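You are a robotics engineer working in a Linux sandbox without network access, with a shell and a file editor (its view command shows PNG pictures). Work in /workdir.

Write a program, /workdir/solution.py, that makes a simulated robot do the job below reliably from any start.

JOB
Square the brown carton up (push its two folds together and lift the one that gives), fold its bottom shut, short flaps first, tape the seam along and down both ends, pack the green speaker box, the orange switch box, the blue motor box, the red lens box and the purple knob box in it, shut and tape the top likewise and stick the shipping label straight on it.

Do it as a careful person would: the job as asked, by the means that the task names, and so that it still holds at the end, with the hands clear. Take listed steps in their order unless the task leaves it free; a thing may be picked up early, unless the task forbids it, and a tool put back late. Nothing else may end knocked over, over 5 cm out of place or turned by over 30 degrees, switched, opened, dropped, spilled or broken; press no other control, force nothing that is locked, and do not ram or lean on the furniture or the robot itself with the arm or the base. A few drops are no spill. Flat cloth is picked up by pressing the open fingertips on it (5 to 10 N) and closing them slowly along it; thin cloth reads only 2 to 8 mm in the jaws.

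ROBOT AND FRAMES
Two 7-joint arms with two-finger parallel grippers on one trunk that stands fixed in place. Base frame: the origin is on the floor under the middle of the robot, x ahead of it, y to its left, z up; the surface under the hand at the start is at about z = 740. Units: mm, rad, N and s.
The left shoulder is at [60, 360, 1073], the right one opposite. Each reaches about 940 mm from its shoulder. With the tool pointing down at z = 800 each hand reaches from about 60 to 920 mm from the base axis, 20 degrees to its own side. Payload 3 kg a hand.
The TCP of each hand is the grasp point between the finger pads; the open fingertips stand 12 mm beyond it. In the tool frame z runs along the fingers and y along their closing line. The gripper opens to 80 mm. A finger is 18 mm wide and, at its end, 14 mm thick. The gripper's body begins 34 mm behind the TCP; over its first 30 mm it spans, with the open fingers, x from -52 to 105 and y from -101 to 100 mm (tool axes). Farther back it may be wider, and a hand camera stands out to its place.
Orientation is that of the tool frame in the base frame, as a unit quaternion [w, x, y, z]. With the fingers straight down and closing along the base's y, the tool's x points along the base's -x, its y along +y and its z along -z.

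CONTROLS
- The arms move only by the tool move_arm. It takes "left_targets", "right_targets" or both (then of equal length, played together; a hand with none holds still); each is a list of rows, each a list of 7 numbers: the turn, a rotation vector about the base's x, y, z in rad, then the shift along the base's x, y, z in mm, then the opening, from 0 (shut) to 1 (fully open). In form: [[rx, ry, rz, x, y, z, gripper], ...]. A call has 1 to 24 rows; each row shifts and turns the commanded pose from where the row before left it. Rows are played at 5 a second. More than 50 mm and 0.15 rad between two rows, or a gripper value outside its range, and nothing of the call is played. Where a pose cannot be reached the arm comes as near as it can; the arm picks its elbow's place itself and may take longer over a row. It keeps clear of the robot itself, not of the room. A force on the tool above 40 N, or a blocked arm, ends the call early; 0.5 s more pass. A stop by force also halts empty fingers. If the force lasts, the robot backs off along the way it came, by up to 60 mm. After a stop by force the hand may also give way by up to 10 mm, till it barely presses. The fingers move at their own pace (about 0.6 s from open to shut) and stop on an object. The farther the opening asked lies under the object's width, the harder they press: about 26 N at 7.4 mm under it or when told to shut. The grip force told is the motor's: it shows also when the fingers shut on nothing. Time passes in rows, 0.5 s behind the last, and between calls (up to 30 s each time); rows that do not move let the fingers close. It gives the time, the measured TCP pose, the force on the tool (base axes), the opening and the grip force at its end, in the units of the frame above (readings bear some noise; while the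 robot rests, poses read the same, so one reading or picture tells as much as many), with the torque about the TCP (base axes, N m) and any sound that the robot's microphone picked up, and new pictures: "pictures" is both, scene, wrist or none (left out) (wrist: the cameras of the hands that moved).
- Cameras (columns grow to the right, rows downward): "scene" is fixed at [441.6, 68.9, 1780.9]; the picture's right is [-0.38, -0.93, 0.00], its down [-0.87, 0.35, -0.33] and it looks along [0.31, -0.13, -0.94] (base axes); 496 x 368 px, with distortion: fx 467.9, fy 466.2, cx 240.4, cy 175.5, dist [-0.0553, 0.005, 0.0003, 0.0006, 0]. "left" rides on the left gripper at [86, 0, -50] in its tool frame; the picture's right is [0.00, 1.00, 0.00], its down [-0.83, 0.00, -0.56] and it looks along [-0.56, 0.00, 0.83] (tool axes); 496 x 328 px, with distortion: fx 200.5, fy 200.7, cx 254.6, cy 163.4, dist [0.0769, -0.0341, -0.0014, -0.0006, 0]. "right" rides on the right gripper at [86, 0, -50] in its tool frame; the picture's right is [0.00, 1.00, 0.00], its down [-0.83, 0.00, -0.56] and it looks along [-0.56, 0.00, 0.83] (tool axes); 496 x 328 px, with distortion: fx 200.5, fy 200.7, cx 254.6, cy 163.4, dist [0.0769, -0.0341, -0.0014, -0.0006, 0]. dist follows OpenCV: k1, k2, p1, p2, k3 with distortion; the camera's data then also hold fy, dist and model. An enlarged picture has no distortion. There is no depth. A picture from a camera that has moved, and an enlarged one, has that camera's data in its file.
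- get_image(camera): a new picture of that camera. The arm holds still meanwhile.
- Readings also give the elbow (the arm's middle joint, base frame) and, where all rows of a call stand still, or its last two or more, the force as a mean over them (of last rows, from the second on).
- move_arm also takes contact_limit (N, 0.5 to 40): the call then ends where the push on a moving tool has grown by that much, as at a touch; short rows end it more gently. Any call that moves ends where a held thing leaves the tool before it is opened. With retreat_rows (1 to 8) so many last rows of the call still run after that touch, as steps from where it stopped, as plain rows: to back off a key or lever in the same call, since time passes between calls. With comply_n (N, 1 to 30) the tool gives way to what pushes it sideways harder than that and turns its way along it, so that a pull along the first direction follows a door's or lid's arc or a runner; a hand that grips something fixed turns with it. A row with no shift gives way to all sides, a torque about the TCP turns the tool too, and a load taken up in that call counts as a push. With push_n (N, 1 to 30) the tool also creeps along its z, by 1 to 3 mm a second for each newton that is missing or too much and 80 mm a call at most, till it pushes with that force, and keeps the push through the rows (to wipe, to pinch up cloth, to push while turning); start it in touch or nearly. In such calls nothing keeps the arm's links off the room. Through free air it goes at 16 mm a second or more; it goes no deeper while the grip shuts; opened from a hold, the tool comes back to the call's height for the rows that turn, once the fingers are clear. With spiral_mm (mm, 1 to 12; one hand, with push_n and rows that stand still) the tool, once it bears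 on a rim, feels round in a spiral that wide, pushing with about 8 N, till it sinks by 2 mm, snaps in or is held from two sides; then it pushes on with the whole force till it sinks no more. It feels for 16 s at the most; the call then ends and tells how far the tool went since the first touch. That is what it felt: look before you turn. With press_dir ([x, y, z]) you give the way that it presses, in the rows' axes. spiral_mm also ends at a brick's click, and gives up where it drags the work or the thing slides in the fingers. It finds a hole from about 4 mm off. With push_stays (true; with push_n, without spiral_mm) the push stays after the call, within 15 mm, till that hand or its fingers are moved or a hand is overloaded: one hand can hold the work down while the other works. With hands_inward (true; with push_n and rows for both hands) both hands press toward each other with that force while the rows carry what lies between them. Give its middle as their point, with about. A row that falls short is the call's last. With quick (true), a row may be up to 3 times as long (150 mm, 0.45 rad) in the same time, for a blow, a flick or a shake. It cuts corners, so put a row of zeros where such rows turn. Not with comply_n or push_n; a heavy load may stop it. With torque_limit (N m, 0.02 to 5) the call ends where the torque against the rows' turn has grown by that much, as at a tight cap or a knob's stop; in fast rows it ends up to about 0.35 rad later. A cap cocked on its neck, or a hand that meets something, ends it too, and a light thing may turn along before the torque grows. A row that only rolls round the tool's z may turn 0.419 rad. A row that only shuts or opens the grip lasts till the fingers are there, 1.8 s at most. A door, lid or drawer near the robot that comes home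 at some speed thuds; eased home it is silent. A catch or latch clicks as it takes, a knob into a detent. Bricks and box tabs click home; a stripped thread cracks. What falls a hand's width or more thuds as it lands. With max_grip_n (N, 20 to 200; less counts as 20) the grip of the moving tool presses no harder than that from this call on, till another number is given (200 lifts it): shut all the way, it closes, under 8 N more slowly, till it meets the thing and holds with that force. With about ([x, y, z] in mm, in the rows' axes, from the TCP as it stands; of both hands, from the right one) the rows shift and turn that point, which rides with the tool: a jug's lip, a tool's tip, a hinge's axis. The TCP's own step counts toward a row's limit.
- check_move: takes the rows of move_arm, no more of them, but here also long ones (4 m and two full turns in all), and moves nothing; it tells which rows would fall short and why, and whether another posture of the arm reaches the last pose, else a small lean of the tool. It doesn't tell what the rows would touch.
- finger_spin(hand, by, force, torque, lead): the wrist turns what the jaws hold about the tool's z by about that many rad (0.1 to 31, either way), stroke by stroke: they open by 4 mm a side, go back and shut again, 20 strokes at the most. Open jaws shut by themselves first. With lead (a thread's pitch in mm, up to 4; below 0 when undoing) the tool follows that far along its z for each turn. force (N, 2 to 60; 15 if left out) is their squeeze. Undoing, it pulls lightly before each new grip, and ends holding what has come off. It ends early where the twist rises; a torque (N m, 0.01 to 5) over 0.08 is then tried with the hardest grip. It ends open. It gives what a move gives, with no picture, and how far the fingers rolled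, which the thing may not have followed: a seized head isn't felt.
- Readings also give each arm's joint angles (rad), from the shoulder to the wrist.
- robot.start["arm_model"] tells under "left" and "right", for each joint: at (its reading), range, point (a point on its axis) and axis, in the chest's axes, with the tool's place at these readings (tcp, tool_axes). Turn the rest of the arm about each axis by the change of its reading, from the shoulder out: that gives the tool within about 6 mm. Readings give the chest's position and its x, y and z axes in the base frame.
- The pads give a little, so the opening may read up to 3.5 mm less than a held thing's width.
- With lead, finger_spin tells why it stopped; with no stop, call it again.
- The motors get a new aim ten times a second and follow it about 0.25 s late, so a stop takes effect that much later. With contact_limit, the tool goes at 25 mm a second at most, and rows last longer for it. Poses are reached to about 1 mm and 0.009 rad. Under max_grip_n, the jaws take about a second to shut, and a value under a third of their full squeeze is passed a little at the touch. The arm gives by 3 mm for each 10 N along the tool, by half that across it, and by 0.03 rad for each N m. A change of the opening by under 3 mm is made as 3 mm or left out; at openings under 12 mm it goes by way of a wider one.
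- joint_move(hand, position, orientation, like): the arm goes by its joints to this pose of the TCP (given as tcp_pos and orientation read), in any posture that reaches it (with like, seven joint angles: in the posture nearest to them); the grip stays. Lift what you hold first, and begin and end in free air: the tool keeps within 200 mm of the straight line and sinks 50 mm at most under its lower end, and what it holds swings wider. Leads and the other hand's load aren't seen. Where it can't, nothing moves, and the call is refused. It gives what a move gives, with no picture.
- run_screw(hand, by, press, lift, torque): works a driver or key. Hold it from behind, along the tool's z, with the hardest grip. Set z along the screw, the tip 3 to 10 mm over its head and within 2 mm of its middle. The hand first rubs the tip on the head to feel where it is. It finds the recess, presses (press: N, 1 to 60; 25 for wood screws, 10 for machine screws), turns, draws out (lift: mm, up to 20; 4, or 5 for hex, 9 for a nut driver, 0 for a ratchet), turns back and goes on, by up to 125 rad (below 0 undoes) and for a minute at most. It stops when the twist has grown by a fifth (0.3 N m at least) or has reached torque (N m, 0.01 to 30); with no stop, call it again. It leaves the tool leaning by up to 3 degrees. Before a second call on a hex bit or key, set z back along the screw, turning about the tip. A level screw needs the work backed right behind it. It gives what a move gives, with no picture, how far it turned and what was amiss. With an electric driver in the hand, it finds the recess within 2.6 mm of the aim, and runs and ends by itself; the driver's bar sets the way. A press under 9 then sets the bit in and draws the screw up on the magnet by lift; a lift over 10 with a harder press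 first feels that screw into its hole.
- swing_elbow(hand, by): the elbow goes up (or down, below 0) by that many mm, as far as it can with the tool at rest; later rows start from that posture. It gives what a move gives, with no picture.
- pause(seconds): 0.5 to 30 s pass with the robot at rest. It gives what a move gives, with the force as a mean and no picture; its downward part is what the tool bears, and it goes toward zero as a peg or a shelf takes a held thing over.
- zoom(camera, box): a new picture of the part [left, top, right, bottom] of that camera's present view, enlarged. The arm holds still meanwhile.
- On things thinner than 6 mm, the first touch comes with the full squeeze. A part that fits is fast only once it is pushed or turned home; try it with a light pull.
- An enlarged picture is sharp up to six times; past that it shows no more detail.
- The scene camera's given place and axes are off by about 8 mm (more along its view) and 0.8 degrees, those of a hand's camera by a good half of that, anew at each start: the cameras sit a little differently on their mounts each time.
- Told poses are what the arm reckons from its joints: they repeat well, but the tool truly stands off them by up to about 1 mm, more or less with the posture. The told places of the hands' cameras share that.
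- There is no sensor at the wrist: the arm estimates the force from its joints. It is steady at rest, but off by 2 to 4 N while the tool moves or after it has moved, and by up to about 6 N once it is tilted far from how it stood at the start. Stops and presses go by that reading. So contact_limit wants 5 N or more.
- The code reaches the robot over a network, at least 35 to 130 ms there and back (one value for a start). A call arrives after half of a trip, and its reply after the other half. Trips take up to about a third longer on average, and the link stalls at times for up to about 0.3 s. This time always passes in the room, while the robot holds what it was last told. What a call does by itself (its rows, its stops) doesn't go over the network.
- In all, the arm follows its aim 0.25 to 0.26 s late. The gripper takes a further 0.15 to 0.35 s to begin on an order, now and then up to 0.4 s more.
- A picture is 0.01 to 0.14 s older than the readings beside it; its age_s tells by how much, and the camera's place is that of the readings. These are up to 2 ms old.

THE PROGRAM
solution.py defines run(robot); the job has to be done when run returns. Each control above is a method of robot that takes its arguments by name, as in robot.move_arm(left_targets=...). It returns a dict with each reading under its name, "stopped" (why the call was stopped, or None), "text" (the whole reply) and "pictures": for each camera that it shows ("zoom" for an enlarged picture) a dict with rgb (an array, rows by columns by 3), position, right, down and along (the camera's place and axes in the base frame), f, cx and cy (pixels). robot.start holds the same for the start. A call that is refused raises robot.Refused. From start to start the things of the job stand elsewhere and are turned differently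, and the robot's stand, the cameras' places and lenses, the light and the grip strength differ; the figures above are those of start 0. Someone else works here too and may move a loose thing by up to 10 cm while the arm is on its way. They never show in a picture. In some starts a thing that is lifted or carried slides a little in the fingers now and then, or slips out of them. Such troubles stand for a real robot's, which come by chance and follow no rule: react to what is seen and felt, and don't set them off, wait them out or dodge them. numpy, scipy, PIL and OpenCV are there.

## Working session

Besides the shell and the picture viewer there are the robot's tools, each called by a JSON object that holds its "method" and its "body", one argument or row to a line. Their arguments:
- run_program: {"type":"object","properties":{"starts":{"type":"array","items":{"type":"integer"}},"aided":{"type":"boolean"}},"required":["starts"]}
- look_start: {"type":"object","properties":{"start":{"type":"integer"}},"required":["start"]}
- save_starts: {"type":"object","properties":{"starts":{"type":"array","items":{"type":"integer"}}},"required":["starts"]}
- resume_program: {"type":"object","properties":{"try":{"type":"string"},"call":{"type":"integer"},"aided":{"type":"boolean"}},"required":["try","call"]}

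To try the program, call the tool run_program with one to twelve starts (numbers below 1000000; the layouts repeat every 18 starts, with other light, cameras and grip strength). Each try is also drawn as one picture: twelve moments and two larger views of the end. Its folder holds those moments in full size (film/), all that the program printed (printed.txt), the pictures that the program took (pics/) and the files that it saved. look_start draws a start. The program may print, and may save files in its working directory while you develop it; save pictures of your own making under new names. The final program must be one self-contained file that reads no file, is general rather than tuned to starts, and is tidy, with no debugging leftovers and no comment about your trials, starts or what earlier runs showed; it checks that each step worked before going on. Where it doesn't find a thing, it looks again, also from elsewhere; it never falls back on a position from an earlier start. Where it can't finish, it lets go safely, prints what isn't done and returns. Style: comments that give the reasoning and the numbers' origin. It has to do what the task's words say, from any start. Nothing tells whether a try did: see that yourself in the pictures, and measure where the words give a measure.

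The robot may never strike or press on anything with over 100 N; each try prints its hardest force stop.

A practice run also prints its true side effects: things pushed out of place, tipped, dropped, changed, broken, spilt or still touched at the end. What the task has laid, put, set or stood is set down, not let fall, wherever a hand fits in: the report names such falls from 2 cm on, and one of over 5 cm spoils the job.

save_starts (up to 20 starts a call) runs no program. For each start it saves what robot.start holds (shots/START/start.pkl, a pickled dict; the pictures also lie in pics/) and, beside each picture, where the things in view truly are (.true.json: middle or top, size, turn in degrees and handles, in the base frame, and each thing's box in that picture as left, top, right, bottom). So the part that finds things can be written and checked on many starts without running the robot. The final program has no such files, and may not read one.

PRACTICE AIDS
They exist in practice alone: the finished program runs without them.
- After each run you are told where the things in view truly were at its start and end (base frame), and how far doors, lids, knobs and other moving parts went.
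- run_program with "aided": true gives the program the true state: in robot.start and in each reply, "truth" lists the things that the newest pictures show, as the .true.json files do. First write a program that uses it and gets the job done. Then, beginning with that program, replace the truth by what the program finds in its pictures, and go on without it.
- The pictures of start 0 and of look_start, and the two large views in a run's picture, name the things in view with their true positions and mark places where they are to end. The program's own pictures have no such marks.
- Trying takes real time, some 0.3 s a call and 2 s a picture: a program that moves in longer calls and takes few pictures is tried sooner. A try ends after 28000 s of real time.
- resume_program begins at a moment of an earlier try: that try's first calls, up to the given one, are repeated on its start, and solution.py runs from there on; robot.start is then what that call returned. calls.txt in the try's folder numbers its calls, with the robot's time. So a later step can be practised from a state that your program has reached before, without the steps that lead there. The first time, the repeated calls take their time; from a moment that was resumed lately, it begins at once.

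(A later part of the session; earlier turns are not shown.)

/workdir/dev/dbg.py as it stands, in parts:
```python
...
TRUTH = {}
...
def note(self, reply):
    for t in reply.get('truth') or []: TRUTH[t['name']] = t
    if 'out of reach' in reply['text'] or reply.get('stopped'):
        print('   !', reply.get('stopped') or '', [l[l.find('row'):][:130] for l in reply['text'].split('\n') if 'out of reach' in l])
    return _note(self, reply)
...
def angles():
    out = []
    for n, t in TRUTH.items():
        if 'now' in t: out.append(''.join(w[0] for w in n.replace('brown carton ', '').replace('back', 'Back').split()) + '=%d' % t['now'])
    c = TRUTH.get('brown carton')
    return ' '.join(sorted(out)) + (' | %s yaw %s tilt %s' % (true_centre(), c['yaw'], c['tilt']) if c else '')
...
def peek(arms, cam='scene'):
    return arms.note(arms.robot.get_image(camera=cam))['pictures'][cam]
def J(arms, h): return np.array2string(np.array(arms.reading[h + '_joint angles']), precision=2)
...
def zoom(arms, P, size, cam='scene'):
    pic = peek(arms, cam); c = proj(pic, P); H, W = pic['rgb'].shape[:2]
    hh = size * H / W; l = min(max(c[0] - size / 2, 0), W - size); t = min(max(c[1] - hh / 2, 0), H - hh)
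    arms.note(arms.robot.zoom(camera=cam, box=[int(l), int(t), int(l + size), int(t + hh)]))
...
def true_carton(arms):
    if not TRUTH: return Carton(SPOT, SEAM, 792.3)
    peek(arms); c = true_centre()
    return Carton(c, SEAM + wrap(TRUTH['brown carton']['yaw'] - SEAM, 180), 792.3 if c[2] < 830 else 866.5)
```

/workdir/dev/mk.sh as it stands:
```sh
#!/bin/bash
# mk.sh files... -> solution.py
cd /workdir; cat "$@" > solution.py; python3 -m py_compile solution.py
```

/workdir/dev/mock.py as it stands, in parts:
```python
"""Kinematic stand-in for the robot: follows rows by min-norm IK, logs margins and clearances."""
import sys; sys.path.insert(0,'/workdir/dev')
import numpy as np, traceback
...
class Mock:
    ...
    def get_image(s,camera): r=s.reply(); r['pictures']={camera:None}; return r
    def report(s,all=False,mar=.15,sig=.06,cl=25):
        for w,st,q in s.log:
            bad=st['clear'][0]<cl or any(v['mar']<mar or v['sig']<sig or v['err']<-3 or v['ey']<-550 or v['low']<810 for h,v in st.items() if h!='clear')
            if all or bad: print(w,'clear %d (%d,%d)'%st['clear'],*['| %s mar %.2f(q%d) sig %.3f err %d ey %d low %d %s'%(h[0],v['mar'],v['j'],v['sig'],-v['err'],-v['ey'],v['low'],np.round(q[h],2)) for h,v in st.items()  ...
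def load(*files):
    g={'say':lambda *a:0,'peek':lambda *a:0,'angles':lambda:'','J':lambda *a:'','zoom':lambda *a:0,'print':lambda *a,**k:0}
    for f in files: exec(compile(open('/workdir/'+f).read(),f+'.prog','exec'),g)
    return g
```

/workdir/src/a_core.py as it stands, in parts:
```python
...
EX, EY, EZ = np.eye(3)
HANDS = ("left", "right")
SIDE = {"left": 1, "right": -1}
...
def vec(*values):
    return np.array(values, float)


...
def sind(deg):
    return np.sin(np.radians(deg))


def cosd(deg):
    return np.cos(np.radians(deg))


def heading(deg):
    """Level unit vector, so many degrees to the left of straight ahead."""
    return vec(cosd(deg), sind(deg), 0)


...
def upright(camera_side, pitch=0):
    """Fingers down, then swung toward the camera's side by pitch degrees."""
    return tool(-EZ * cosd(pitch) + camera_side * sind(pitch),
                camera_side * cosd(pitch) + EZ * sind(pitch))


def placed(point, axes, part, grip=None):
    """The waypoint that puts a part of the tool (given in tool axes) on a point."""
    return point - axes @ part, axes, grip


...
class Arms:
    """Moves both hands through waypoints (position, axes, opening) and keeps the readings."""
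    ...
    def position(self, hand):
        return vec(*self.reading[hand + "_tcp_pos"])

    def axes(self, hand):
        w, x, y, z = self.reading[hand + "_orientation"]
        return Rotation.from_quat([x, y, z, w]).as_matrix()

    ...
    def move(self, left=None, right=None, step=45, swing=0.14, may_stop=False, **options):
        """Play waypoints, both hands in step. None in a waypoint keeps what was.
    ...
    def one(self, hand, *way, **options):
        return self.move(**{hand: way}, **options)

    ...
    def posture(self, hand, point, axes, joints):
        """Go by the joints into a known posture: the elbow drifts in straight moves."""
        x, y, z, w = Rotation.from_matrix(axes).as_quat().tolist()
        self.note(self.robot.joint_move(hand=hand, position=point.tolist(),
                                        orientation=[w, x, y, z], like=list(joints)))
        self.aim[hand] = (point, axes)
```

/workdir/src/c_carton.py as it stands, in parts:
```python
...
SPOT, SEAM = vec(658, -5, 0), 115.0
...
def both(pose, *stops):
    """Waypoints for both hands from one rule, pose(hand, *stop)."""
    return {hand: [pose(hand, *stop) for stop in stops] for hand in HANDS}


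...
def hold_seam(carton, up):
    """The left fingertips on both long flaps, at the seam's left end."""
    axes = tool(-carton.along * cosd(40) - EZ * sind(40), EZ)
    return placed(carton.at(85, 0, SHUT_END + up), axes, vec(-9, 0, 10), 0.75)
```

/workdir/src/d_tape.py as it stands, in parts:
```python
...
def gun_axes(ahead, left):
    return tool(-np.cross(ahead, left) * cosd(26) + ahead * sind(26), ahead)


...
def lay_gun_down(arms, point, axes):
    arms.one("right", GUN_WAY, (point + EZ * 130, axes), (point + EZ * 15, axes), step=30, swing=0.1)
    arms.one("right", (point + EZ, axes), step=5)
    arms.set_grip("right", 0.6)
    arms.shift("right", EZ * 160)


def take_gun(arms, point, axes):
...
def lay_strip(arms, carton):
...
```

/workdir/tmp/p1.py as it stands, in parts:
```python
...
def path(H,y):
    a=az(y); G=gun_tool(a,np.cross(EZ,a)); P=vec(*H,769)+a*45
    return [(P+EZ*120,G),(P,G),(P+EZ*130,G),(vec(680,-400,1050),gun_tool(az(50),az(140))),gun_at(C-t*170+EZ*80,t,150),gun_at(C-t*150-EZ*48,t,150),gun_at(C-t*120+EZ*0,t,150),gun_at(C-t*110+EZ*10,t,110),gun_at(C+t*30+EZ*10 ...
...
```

View /workdir/runs/054_start12/film.png

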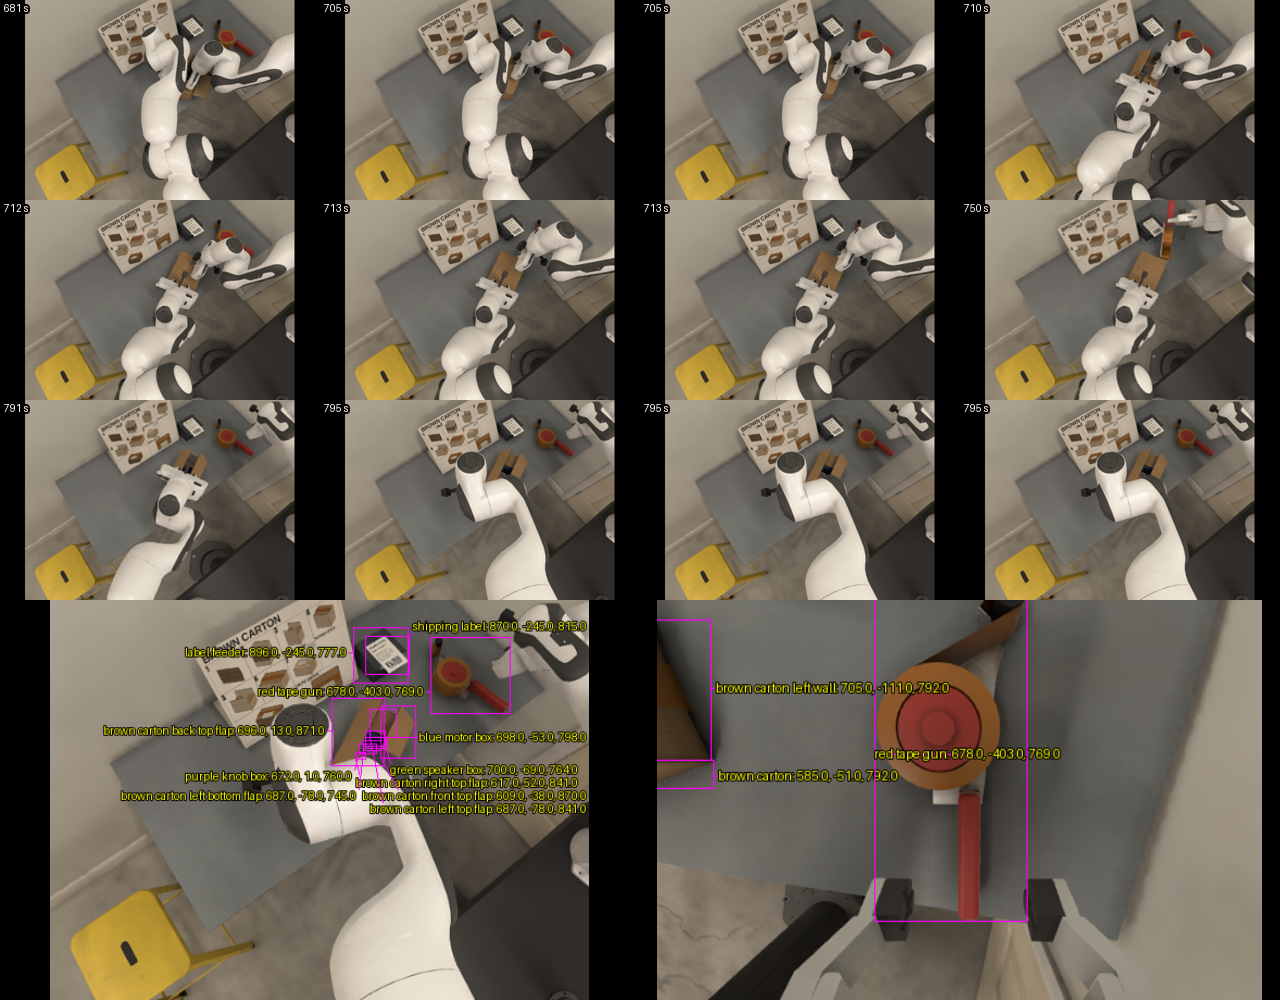

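```bash
cd /workdir; cat dev/e27.py; grep -l . runs/04[45]*/printed.txt; cat runs/045_start12/printed.txt | head -40; python3 - <<'EOF'
import json,glob
for s in range(18):
    T={}
    for f in glob.glob('shots/%d/pics/*.true.json'%s):
        for t in json.load(open(f))['things']: T[t['name']]=t
    g=T.get('red tape gun'); 
    print(s, {k:v for k,v in g.items() if k not in('box','name')} if g else None)
EOF
```

```text
TABLE=740.
def gun_axes(a, l):
    return tool(-np.cross(a, l) * cosd(26) + a * sind(26), a)
def gun_at(c, t, g):
    a = -EZ * sind(g) - t * cosd(g); l = EZ * cosd(g) - t * sind(g)
    return c - 189 * a + 35 * l, gun_axes(a, l)
def piv(arms):
    g = TRUTH['red tape gun']; M = gun_axes(EX, EY) @ arms.axes('right').T
    c = M @ (vec(*g['centre']) - arms.position('right')); h = M @ (vec(*g['handles'][0]) - arms.position('right')); d = c - h
    return 'piv %.1f h %s C %s' % (np.degrees(np.arctan2(d[1], d[0])), h, true_centre()[:2])
def run(robot):
    arms = Arms(robot); peek(arms)
    C = vec(658.5, -1.5, 920.5); t = heading(116)
    say(arms, 'start', piv(arms))
    wall = lambda gap, z, g=140: gun_at(C - t * (113.5 + 12.5 + gap) + EZ * (z + gap * 0.4), t, g)
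    arms.one('right', wall(5, -48, 150), step=5); say(arms, 'off', piv(arms))
    for z in (-70, -50, -30, -10):
        arms.one('right', wall(5, z), step=10, swing=0.05); say(arms, 'at %d' % z)
        for gap in (-1, -2.5, -4):
            arms.one('right', wall(gap, z), step=3); heard = arms.sounds; say(arms, gap, piv(arms))
            if heard: break
        arms.one('right', wall(5, z), step=5)
    top = lambda s, g, d=4: gun_at(C + t * s + EZ * (12.5 - d), t, g)
    arms.one('right', top(-130, 130, -5), top(-106, 110, -5), step=10, swing=0.06); say(arms, 'over', piv(arms))
    for d in (0, 2, 4): arms.one('right', top(-106, 110, d), step=3); say(arms, d, piv(arms))
    for s in (-80, -50, -20, 10):
        arms.one('right', top(s, 110), step=8); say(arms, s, piv(arms))
    for g in (120, 130, 136, 142, 148):
        arms.one('right', top(10, g, 1), step=10, swing=0.05); say(arms, 'tilt %d' % g, piv(arms))
    arms.shift('right', EZ * 20, step=10); say(arms, 'lift 20')
    arms.shift('right', EZ * 20, step=10); say(arms, 'lift 40')
    arms.shift('right', EZ * 60, step=10); say(arms, 'lift 100')
    arms.shift('right', -t * 150 + EZ * 50); say(arms, 'away')
    zoom(arms, C - t * 60, 100); print(angles())
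runs/044_start12/printed.txt
runs/045_start12/printed.txt
start L [-0.6  1.2 13. ] R [ 3.2 -3.8 -7.7]  piv 10.4 h [-43.7   0.2   0.2] C [657.5  -1.5]
off L [-0.8  1.5 13. ] R [-1.   1.7 -8.8]  piv 10.9 h [-43.1  -0.2   0.6] C [657.5  -1.5]
at -70 L [-0.3  1.  12.3] R [ 0.3  2.4 -7.5] 
-1 L [-0.6  1.3 12.7] R [ 1.5 -2.2 -6.1]  piv 10.7 h [-43.9  -0.2   0.1] C [657.5  -1.5]
-2.5 L [-0.4  1.3 12.7] R [ 2.2 -2.7 -5.9]  piv 10.7 h [-43.6  -0.7  -0.2] C [657.5  -1.5]
-4 L [-1.2  2.  13. ] R [ 3.3 -5.5 -6.8]  piv 12.0 h [-43.3  -0.7  -0.4] C [657.5  -1.5]
at -50 L [-0.2  1.  12.5] R [ 1.2  1.9 -7.5] 
-1 L [-0.4  1.3 12.5] R [ 3.  -1.4 -7.2]  piv 11.7 h [-43.2  -0.9   0.5] C [657.5  -1.5]
-2.5 L [-0.9  1.6 12.8] R [ 3.5 -2.2 -7. ]  piv 12.2 h [-43.5  -1.8   0.3] C [657.5  -1.5]
-4 L [-0.7  1.6 12.6] R [ 3.7 -3.  -6.6]  piv 11.5 h [-43.5  -1.    0.2] C [657.5  -1.5]
at -30 L [-0.4  1.2 12.5] R [ 0.4  2.  -7.7] 
-1 L [-0.5  1.2 12.4] R [ 1.4 -2.6 -6.4]  piv 11.9 h [-44.   -1.    0.1] C [657.5  -1.5]
-2.5 L [-0.7  1.3 12.4] R [ 3.  -4.7 -6.8] heard: rip piv 11.7 h [-43.1  -0.7  -0.3] C [657.5  -1.5]
at -10 L [-0.2  1.1 12.3] R [-1.1  1.3 -9.2] 
-1 L [-0.7  0.9 12.3] R [ 1.4 -1.2 -6.8]  piv 12.1 h [-43.4  -1.    0.2] C [657.5  -1.5]
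-2.5 L [-1.2  1.7 12.5] R [ 1.7 -1.7 -7.1] heard: rip piv 11.8 h [-44.1  -1.1   0.7] C [657.5  -1.5]
over L [-0.3  0.4 12.3] R [-1.   1.3 -7.5]  piv 10.3 h [-43.3  -0.2   0.5] C [657.5  -1.5]
0 L [-0.9  0.9 12.5] R [-0.9  1.5 -6.1]  piv 10.5 h [-43.2  -0.7   0.3] C [657.5  -1.5]
2 L [-0.4  0.7 12.3] R [-0.3  1.6 -2.8] heard: rip piv 10.3 h [-43.2  -0.1   0.5] C [657.5  -1.5]
4 L [-0.3  0.8 12.2] R [-0.4  1.6  0. ]  piv 10.3 h [-43.6   0.    0.3] C [657.5  -1.5]
-80 L [-0.1  0.5 12.3] R [ 1.4  1.  -2.3] heard: rip piv 10.1 h [-44.   -0.1   0.4] C [657.5  -1.5]
-50 L [ 0.1  0.4 12.3] R [ 0.1  2.1 -1.6] heard: rip piv 10.3 h [-43.5   0.5   0.6] C [657.5  -1.5]
-20 L [-0.5  0.4 12.2] R [ 1.6 -0.3 -0.8] heard: rip piv 10.4 h [-43.1   0.1   0.5] C [657.5  -1.5]
10 L [ 0.   0.5 11.9] R [-1.2  1.3  1.1] heard: rip piv 10.3 h [-43.3   0.4   0.7] C [657.5  -1.5]
tilt 120 L [-1.   1.  12.6] R [ 0.7  1.9 -7.3] heard: rip piv 10.2 h [-43.5   0.1   0.9] C [657.5  -1.5]
tilt 130 L [-0.4  0.7 12. ] R [-0.4  1.6 -1.2]  piv 10.3 h [-43.3  -0.    0.2] C [657.5  -1.5]
tilt 136 L [ 0.9  0.5 11.1] R [ 0.5 -4.3 23.9]  piv 10.5 h [-43.9   0.1  -0.5] C [657.5  -1.5]
tilt 142 L [ 0.2  0.8 11.2] R [ 3.1 -7.8 28.1]  piv 5.4 h [-53.3   4.4  -0.4] C [657.5  -1.5]
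tilt 148 L [ 0.9  0.1 10.9] R [  3.7 -14.   22.1]  piv -1.3 h [-66.4  12.8   0.1] C [657.5  -1.5]
lift 20 L [-1.3  0.1 12.6] R [ 2.2  3.3 -8.5] 
lift 40 L [-0.6  0.4 12.3] R [-1.2  1.3 -8.5] 
lift 100 L [-0.8  0.5 12.3] R [ 0.4 -0.2 -8.4] heard: snap
away L [-1.1  0.6 12.3] R [ 0.1  1.8 -7.3] 
Bbf=90 Bw=91 fbf=90 lbf=90 lw=89 rbf=90 rw=89 | [657.5  -1.5 866. ] yaw 116.0 tilt 90
0 None
1 None
2 None
3 None
4 None
5 None
6 None
7 None
8 None
9 None
10 None
11 None
12 None
13 None
14 {'centre': [674.0, -456.0, 769.0], 'size': [307.0, 125.0, 58.0], 'yaw': 10.0, 'tilt': 0, 'foot_top_z': [740.0, 798.0], 'handles': [[585.0, -489.0, 769.0]]}
15 None
16 None
17 None
```

```bash
cd /workdir; sed -n 330,350p runs/054_start12/calls.txt; cat >> dev/dbg.py <<'EOF'
def true_gun(arms):
    g = TRUTH['red tape gun']; a = heading(g['yaw'])
    return vec(*g['handles'][0]) + a * 45, gun_axes(a, np.cross(EZ, a))
def piv(arms):
    peek(arms, 'right'); g = TRUTH['red tape gun']; M = gun_axes(EX, EY) @ arms.axes('right').T
    c = M @ (vec(*g['centre']) - arms.position('right')); h = M @ (vec(*g['handles'][0]) - arms.position('right')); d = c - h
    return 'piv %.1f h %s' % (np.degrees(np.arctan2(d[1], d[0])) - 10.3, h)
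EOF
cat > dev/e32.py <<'EOF'
def run(robot):
    arms = Arms(robot); c = true_carton(arms)
    arms.one('right', (vec(600, -330, 1100), None)); peek(arms); peek(arms, 'right')
    P, G = true_gun(arms); print(P, TRUTH['red tape gun']['yaw'])
    take_gun(arms, P, G); print(piv(arms)); lay_strip(arms, c); print(piv(arms)); lay_gun_down(arms, P, G)
    arms.one('left', hold_seam(c, 20), step=6); arms.one('left', hold_seam(c, 150))
    arms.one('left', (vec(600, 350, 1050), upright(heading(60))))
    zoom(arms, SPOT + EZ * 850, 100); print(angles(), J(arms, 'left'))
EOF
dev/mk.sh src/a_core.py dev/dbg.py src/c_carton.py src/d_tape.py src/e_boxes.py dev/e32.py
```

```text
330 672.9 s get_image
331 674.9 s move_arm
332 677.3 s move_arm
333 681.5 s move_arm
334 685.2 s move_arm
335 687.7 s move_arm
336 689.3 s move_arm
337 704.8 s pause
338 704.9 s get_image
339 709.5 s move_arm
340 709.5 s get_image
341 711.5 s move_arm
342 711.6 s get_image
343 712.7 s move_arm
344 712.8 s get_image
345 715.7 s move_arm
346 719.3 s joint_move
347 720.9 s move_arm
348 722.0 s move_arm
349 723.8 s move_arm
350 725.2 s move_arm
```

{"method": "resume_program", "body": {
  "try": "054_start12",
  "call": 344,
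  "aided": true
}}

```text
start 12: the program crashed; ended at 736 s after 14 calls; force stops 1, the hardest at 44 N; side effects: wj carton back top is still touched; wj carton front top is still touched; wj tape gun is still touched; picture: runs/055_start12/film.png
truly, at the start (base frame, mm): brown carton middle [700.0, 65.0, 742.0], turned -90.0 degrees; green speaker box middle [649.0, 310.0, 757.0], turned -117.0 degrees; brown carton inside top [655.0, 65.0, 818.0], turned -90.0 degrees; orange switch box middle [640.0, 418.0, 757.0], turned 77.0 degrees; blue motor box middle [837.0, 366.0, 757.0], turned 125.0 degrees; red lens box middle [758.0, 228.0, 757.0], turned -175.0 degrees; purple knob box middle [539.0, 319.0, 757.0], turned 87.0 degrees; shipping label middle [870.0, -245.0, 815.0], turned -90.0 degrees; brown carton back bottom flap middle [611.0, -85.0, 751.0], turned to 0.0 degrees (shut 90.0, open 0.0); brown carton back wall middle [700.0, -85.0, 751.0], turned to 178.0 degrees (shut 90.0, open 0.0); brown carton back top flap middle [789.0, -85.0, 751.0], turned to 0.0 degrees (shut 90.0, open 0.0); brown carton front bottom flap middle [611.0, 65.0, 742.0], turned to 0.0 degrees (shut 90.0, open 0.0); brown carton left bottom flap middle [615.0, 100.0, 748.0], turned to 0.0 degrees (shut 90.0, open 0.0); brown carton left wall middle [700.0, 100.0, 748.0], turned to 2.0 degrees (shut 90.0, open 0.0); brown carton front top flap middle [789.0, 65.0, 742.0], turned to 0.0 degrees (shut 90.0, open 0.0); brown carton left top flap middle [785.0, 100.0, 748.0], turned to 0.0 degrees (shut 90.0, open 0.0)
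truly, at the end (base frame, mm): shipping label middle [870.0, -245.0, 815.0], turned -90.0 degrees; red tape gun middle [797.0, -277.0, 894.0], turned 120.0 degrees; brown carton back top flap middle [685.0, 7.0, 845.0], turned to 87.7 degrees (shut 90.0, open 0.0); brown carton front top flap middle [618.0, -33.0, 844.0], turned to 88.3 degrees (shut 90.0, open 0.0); brown carton back wall middle [719.0, 25.0, 792.0], turned to 91.1 degrees (shut 90.0, open 0.0); brown carton left top flap middle [687.0, -78.0, 839.0], turned to 89.6 degrees (shut 90.0, open 0.0); label feeder middle [896.0, -245.0, 777.0], turned -90.0 degrees; leaflet middle [981.0, 50.0, 873.0], turned -90.0 degrees
truly, parts that move: brown carton back bottom flap turns from 90 (shut) to 0 (open) degrees: 0 at the start, 0 to 90 on the way, 90 at the end; brown carton back wall turns from 90 (shut) to 0 (open) degrees: 178 at the start, 91.1 to 178 on the way, 91.1 at the end; brown carton back top flap turns from 90 (shut) to 0 (open) degrees: 0 at the start, 0 to 90.3 on the way, 87.7 at the end; brown carton front bottom flap turns from 90 (shut) to 0 (open) degrees: 0 at the start, 0 to 90 on the way, 90 at the end; brown carton left bottom flap turns from 90 (shut) to 0 (open) degrees: 0 at the start, 0 to 89.7 on the way, 89.7 at the end; brown carton left wall turns from 90 (shut) to 0 (open) degrees: 2 at the start, 2 to 88.9 on the way, 88.9 at the end; brown carton front top flap turns from 90 (shut) to 0 (open) degrees: 0 at the start, -7.9 to 90.3 on the way, 88.3 at the end; brown carton left top flap turns from 90 (shut) to 0 (open) degrees: 0 at the start, 0 to 90 on the way, 89.6 at the end
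[ 630.2 -427.4  769. ] 11.0
piv 0.7 h [-43.7  -0.3   0.9]
   ! stopped in row 4 (right hand): the force on the tool passed its limit at 44 N (the readings are from after the stop); the commanded pose is now the measured one []
Traceback (most recent call last):
  File "solution.py", line 476, in run
    take_gun(arms, P, G); print(piv(arms)); lay_strip(arms, c); print(piv(arms)); lay_gun_down(arms, P, G)
                                            ~~~~~~~~~^^^^^^^^^
  File "solution.py", line 405, in lay_strip
    arms.one("right", wall(-80, 45), wall(50, 25), step=30, swing=0.1)
    ~~~~~~~~^^^^^^^^^^^^^^^^^^^^^^^^^^^^^^^^^^^^^^^^^^^^^^^^^^^^^^^^^^
  File "solution.py", line 130, in one
    return self.move(**{hand: way}, **options)
           ~~~~~~~~~^^^^^^^^^^^^^^^^^^^^^^^^^^
  File "solution.py", line 126, in move
    raise Trouble("a move was cut short (%s)" % (reply["stopped"] or "out of reach"))
<run_path>.Trouble: a move was cut short (stopped in row 4 (right hand): the force on the tool passed its limit at 44 N (the readings are from after the stop); the commanded pose is now the measured one)
```

View /workdir/runs/055_start12/film.png

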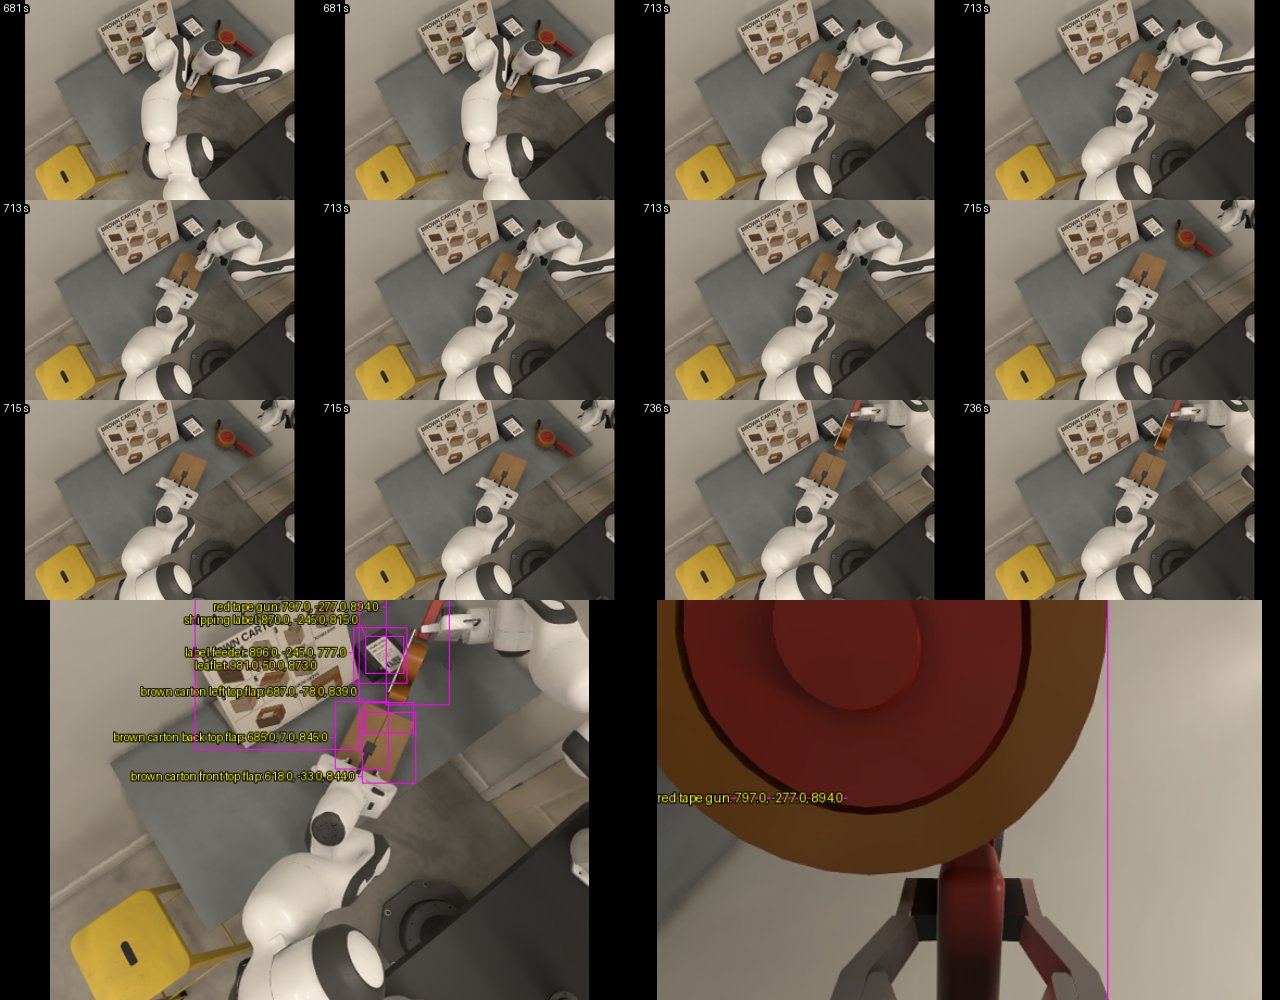

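```bash
cd /workdir; tail -16 runs/055_start12/calls.txt; python3 - <<'EOF'
import json,glob
for s in range(18):
    T={}
    for f in glob.glob('shots/%d/pics/*.true.json'%s):
        for t in json.load(open(f))['things']: T[t['name']]=t
    g=T.get('label feeder'); l=T.get('shipping label'); c=T['brown carton']
    print(s, {k:v for k,v in g.items() if k not in('box','name','tilt')} if g else None, l and (l['centre'],l['yaw']), c['centre'],c['yaw'])
EOF
```

```text
343 712.7 s move_arm
344 712.8 s get_image
345 712.8 s get_image
346 715.0 s move_arm
347 715.0 s get_image
348 715.1 s get_image
349 717.0 s move_arm
350 720.5 s joint_move
351 722.1 s move_arm
352 723.3 s move_arm
353 725.0 s move_arm
354 726.4 s move_arm
355 729.3 s move_arm
356 729.4 s get_image
357 734.9 s move_arm
358 736.4 s move_arm
0 None ([943.0, -450.0, 815.0], -88.0) [664.0, -163.0, 742.0] -75.0
1 None ([870.0, -295.0, 815.0], -90.0) [700.0, 15.0, 742.0] -90.0
2 None ([908.0, -352.0, 815.0], -80.0) [737.0, -64.0, 742.0] -94.0
3 None ([887.0, -343.0, 815.0], -88.0) [660.0, -35.0, 742.0] -92.0
4 None ([931.0, -307.0, 815.0], -87.0) [695.0, -23.0, 742.0] -91.0
5 None ([897.0, -354.0, 815.0], -86.0) [694.0, -45.0, 742.0] -95.0
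6 None ([870.0, -295.0, 815.0], -90.0) [686.0, -33.0, 742.0] -107.0
7 None ([894.0, -304.0, 815.0], -87.0) [672.0, 37.0, 742.0] -91.0
8 None ([907.0, -381.0, 815.0], -91.0) [707.0, -70.0, 742.0] -105.0
9 None ([947.0, -366.0, 815.0], -105.0) [682.0, -68.0, 742.0] -77.0
10 None ([907.0, -422.0, 815.0], -94.0) [672.0, -103.0, 742.0] -100.0
11 None ([904.0, -318.0, 815.0], -104.0) [671.0, -11.0, 742.0] -84.0
12 None ([870.0, -245.0, 815.0], -90.0) [700.0, 65.0, 742.0] -90.0
13 None ([947.0, -395.0, 815.0], -90.0) [739.0, -133.0, 742.0] -100.0
14 {'centre': [896.0, -295.0, 777.0], 'size': [120.0, 118.0, 75.0], 'yaw': -90.0, 'foot_top_z': [740.0, 815.0]} ([870.0, -295.0, 815.0], -90.0) [701.0, -19.0, 742.0] -104.0
15 None ([915.0, -356.0, 815.0], -108.0) [707.0, -33.0, 742.0] -87.0
16 None ([925.0, -417.0, 815.0], -97.0) [656.0, -82.0, 742.0] -99.0
17 None ([930.0, -463.0, 815.0], -115.0) [693.0, -176.0, 742.0] -98.0
```

```bash
cd /workdir
cat > tmp/lay.py <<'EOF'
import json,glob,numpy as np,cv2
def load(s):
    T={}
    for f in glob.glob('/workdir/shots/%d/pics/*.true.json'%s):
        for t in json.load(open(f))['things']: T[t['name']]=t
    return T
if __name__=='__main__':
  for s in range(18):
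    T=load(s); lf=T.get('leaflet')
    print(s, lf and (lf['centre'][:2],lf['yaw']), [(int(t['centre'][0]),int(t['centre'][1]),int(t['yaw'])%180) for n,t in T.items() if n.endswith(' box')], [n for n in T if not n.startswith('brown') and not n.endswith(' box') and n not in('shipping label',)])
EOF
python3 tmp/lay.py; python3 -c "
import cv2; print(cv2.__version__, hasattr(cv2,'SIFT_create'))
import glob,json
f=sorted(glob.glob('runs/054_start12/pics/*zoom*')); print(f); print(cv2.imread(f[1]).shape, open(f[0]).read()[:600])"
```

```text
0 None [(774, 307, 7), (644, 31, 52), (907, 166, 74), (731, 175, 62), (832, 66, 175)] []
1 None [(620, 202, 93), (566, 315, 173), (828, 326, 119), (712, 330, 138), (797, 166, 172)] []
2 None [(706, 217, 17), (719, 319, 108), (561, 273, 92), (591, 173, 9), (834, 213, 83)] []
3 None [(651, 144, 107), (777, 283, 9), (630, 250, 171), (625, 378, 169), (786, 170, 120)] []
4 None [(569, 240, 124), (627, 381, 32), (800, 323, 69), (686, 258, 96), (765, 206, 100)] []
5 None [(584, 207, 38), (600, 322, 97), (692, 162, 10), (702, 268, 173), (821, 277, 135)] []
6 None [(676, 410, 69), (745, 174, 69), (706, 276, 100), (583, 169, 170), (889, 310, 111)] []
7 None [(613, 223, 115), (602, 334, 146), (733, 201, 12), (712, 387, 113), (868, 366, 147)] []
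8 None [(592, 164, 55), (590, 340, 54), (842, 260, 50), (718, 331, 39), (795, 105, 154)] []
9 None [(624, 160, 40), (859, 228, 3), (717, 139, 92), (755, 339, 92), (834, 114, 76)] []
10 None [(576, 96, 167), (562, 209, 51), (740, 98, 79), (868, 183, 169), (682, 228, 142)] []
11 None [(598, 265, 11), (605, 402, 59), (729, 189, 13), (740, 351, 83), (822, 241, 91)] []
12 None [(649, 310, 63), (640, 418, 77), (837, 366, 125), (758, 228, 5), (539, 319, 87)] []
13 None [(760, 55, 113), (642, 131, 76), (794, 196, 159), (679, 335, 7), (903, 185, 4)] []
14 None [(806, 150, 168), (634, 316, 174), (706, 162, 3), (720, 312, 95), (809, 262, 82)] ['red tape gun', 'label feeder']
15 None [(571, 127, 121), (598, 234, 136), (774, 277, 24), (708, 387, 107), (766, 157, 139)] []
16 None [(635, 120, 47), (585, 264, 134), (756, 99, 56), (746, 335, 171), (918, 186, 60)] []
17 None [(555, 66, 34), (586, 236, 157), (646, 73, 85), (684, 242, 67), (809, 165, 40)] []
4.12.0 True
['runs/054_start12/pics/476_zoom.json', 'runs/054_start12/pics/476_zoom.png']
(369, 496, 3) {"position": [417.0, 360.5, 1738.1], "right": [-0.5815, -0.8135, 0.0], "down": [-0.7775, 0.5558, -0.2944], "along": [0.2395, -0.1712, -0.9557], "f": 824.2, "cx": 111.7, "cy": 298.1, "age_s": 0.043}
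```

```bash
cd /workdir; cat >> dev/dbg.py <<'EOF'
import pickle
SHOTS = []
def keep(arms, hand, tag):
    r = arms.note(arms.robot.get_image(camera=hand))
    SHOTS.append(dict(tag=tag, hand=hand, pic=r['pictures'][hand], truth=dict(TRUTH), seen=[t['name'] for t in r.get('truth') or []], pos=arms.position(hand) if hand in HANDS else None, axes=arms.axes(hand) if hand in HANDS else None))
    pickle.dump(SHOTS, open('shots.pkl', 'wb'))
EOF
cat > dev/e33.py <<'EOF'
def looking(target, bearing, tilt, distance):
    axes = upright(-heading(bearing), 34.2 - tilt)
    return placed(target - (heading(bearing) * sind(tilt) - EZ * cosd(tilt)) * distance, axes, vec(86, 0, -50), 1.0)
def run(robot):
    arms = Arms(robot)
    for k, (x, y, z, b, t, d) in enumerate([(800, 330, 740, 35, 35, 430), (760, 260, 740, 0, 30, 480), (900, 150, 800, 0, 55, 400), (820, 60, 740, -40, 35, 430), (760, 40, 740, -80, 30, 400)]):
        arms.move(**both(lambda h: looking(vec(x, y * SIDE[h], z), b * SIDE[h], t, d), ()))
        for h in HANDS: keep(arms, h, 'survey%d' % k)
EOF
cat > tmp/p4.py <<'EOF'
import sys; sys.path.insert(0,'/workdir/dev')
from mock import *
g=load('src/a_core.py','src/c_carton.py','dev/e33.py'); g['keep']=lambda *a:0
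m=Mock(); g['run'](m); m.report(True)
EOF
python3 tmp/p4.py; dev/mk.sh src/a_core.py dev/dbg.py src/c_carton.py dev/e33.py; python3 - <<'EOF'
import pickle,numpy as np
for s in range(18):
    d=pickle.load(open('/workdir/shots/%d/start.pkl'%s,'rb')); print(s,d['left_tcp_pos'],d['right_tcp_pos'],d['chest position'],np.round(d['left_orientation'],2),np.round(d['right_orientation'],2))
EOF
```

```text
 clear 264 (23,36) | l mar 0.94(q4) sig 0.175 err 0 ey 340 low 1011 [ 0.12  0.24  0.08  1.83 -0.03  1.06  0.83] | r mar 1.11(q4) sig 0.175 err 0 ey 332 low 1011 [ 0.18  0.24  0.02  1.83 -0.02  1.06  0.82]
 clear 301 (24,36) | l mar 1.10(q4) sig 0.178 err 0 ey 344 low 1011 [0.07 0.03 0.11 1.94 0.01 1.24 0.18] | r mar 1.10(q4) sig 0.178 err 0 ey 343 low 1011 [0.13 0.03 0.05 1.94 0.01 1.24 0.17]
 clear 98 (24,36) | l mar 0.98(q4) sig 0.190 err 0 ey 339 low 1011 [ 0.2   0.22  0.15  2.05 -0.29  0.55  0.56] | r mar 0.98(q4) sig 0.191 err 0 ey 338 low 1011 [ 0.26  0.21  0.09  2.06 -0.27  0.54  0.55]
 clear 105 (23,35) | l mar 1.03(q4) sig 0.150 err 0 ey 325 low 1011 [ 0.06  0.39  0.28  1.63 -0.11  1.13 -0.33] | r mar 1.03(q4) sig 0.151 err 0 ey 320 low 1011 [ 0.12  0.39  0.21  1.63 -0.08  1.13 -0.35]
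 clear 171 (24,36) | l mar 1.14(q2) sig 0.118 err 0 ey 324 low 1011 [ 0.06  0.59  0.34  1.35 -0.26  1.27 -0.97] | r mar 1.14(q2) sig 0.119 err 0 ey 319 low 1011 [ 0.1   0.58  0.28  1.35 -0.23  1.27 -0.98]
0 [565.0, 223.7, 1070.9] [643.3, -229.7, 1017.1] [0.1, -0.0, 1073.0] [-0.  0.  1.  0.] [0. 0. 1. 0.]
1 [517.0, 310.7, 996.1] [630.6, -107.2, 1062.0] [-0.1, 0.1, 1073.0] [0. 0. 1. 0.] [-0. -0.  1.  0.]
2 [553.4, 361.5, 1050.8] [560.5, -219.2, 1049.5] [-0.1, 0.1, 1072.9] [0. 0. 1. 0.] [-0.  0.  1.  0.]
3 [519.1, 341.3, 1033.7] [620.0, -144.7, 1068.8] [-0.2, 0.0, 1073.0] [ 0. -0.  1.  0.] [0. 0. 1. 0.]
4 [600.4, 332.2, 1030.9] [626.8, -177.0, 1058.2] [0.0, 0.0, 1073.1] [0. 0. 1. 0.] [0. 0. 1. 0.]
5 [563.2, 275.3, 1024.8] [569.8, -149.2, 1073.0] [-0.0, -0.2, 1072.9] [0. 0. 1. 0.] [0. 0. 1. 0.]
6 [482.4, 279.7, 983.4] [553.1, -146.5, 990.0] [0.2, 0.0, 1073.1] [-0. -0.  1. -0.] [-0.  0.  1.  0.]
7 [485.3, 295.8, 1057.3] [406.0, -62.2, 1076.2] [-0.1, -0.1, 1073.0] [0. 0. 1. 0.] [0. 0. 1. 0.]
8 [339.0, 673.6, 1013.7] [590.9, -215.1, 1054.6] [0.1, 0.1, 1073.1] [ 0.  0.  1. -0.] [0. 0. 1. 0.]
9 [349.6, 663.9, 1005.9] [604.8, -184.6, 996.0] [-0.2, -0.1, 1072.9] [0. 0. 1. 0.] [0. 0. 1. 0.]
10 [565.4, 232.3, 1040.1] [581.1, -191.4, 1040.5] [0.1, 0.0, 1073.1] [0. 0. 1. 0.] [-0.  0.  1.  0.]
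11 [511.7, 354.4, 1002.6] [521.4, -125.4, 1072.3] [0.1, -0.1, 1073.0] [0. 0. 1. 0.] [0. 0. 1. 0.]
12 [464.0, 298.1, 1054.0] [649.7, -111.1, 1036.2] [0.1, 0.1, 1072.9] [ 0. -0.  1.  0.] [0. 0. 1. 0.]
13 [467.4, 259.0, 1032.7] [507.2, -224.8, 1046.0] [-0.1, 0.2, 1072.9] [0. 0. 1. 0.] [0. 0. 1. 0.]
14 [603.1, 281.1, 1003.4] [627.2, -240.5, 975.7] [0.1, -0.0, 1072.9] [0. 0. 1. 0.] [0. 0. 1. 0.]
15 [596.3, 270.5, 1042.1] [528.5, -196.0, 988.8] [-0.0, -0.0, 1073.0] [0. 0. 1. 0.] [ 0. -0.  1.  0.]
16 [550.2, 314.0, 1030.0] [640.5, -264.7, 980.1] [-0.1, -0.0, 1072.9] [0. 0. 1. 0.] [-0. -0.  1. -0.]
17 [584.2, 221.6, 1066.1] [554.2, -213.2, 1077.2] [0.2, -0.2, 1073.1] [0. 0. 1. 0.] [0. 0. 1. 0.]
```

```bash
cd /workdir; python3 - <<'EOF'
s=open('dev/e33.py').read()
s=s.replace('''    for k, (x''','''    for h in ('right', 'left'):
        p, a, _ = looking(vec(800, 330 * SIDE[h], 740), 35 * SIDE[h], 35, 430)
        arms.posture(h, p, a, (0.15, 0.24, 0.05, 1.83, 0, 1.06, 0.83))
    for k, (x''')
open('dev/e33.py','w').write(s)
EOF
dev/mk.sh src/a_core.py dev/dbg.py src/c_carton.py dev/e33.py
```

```text
(no output)
```

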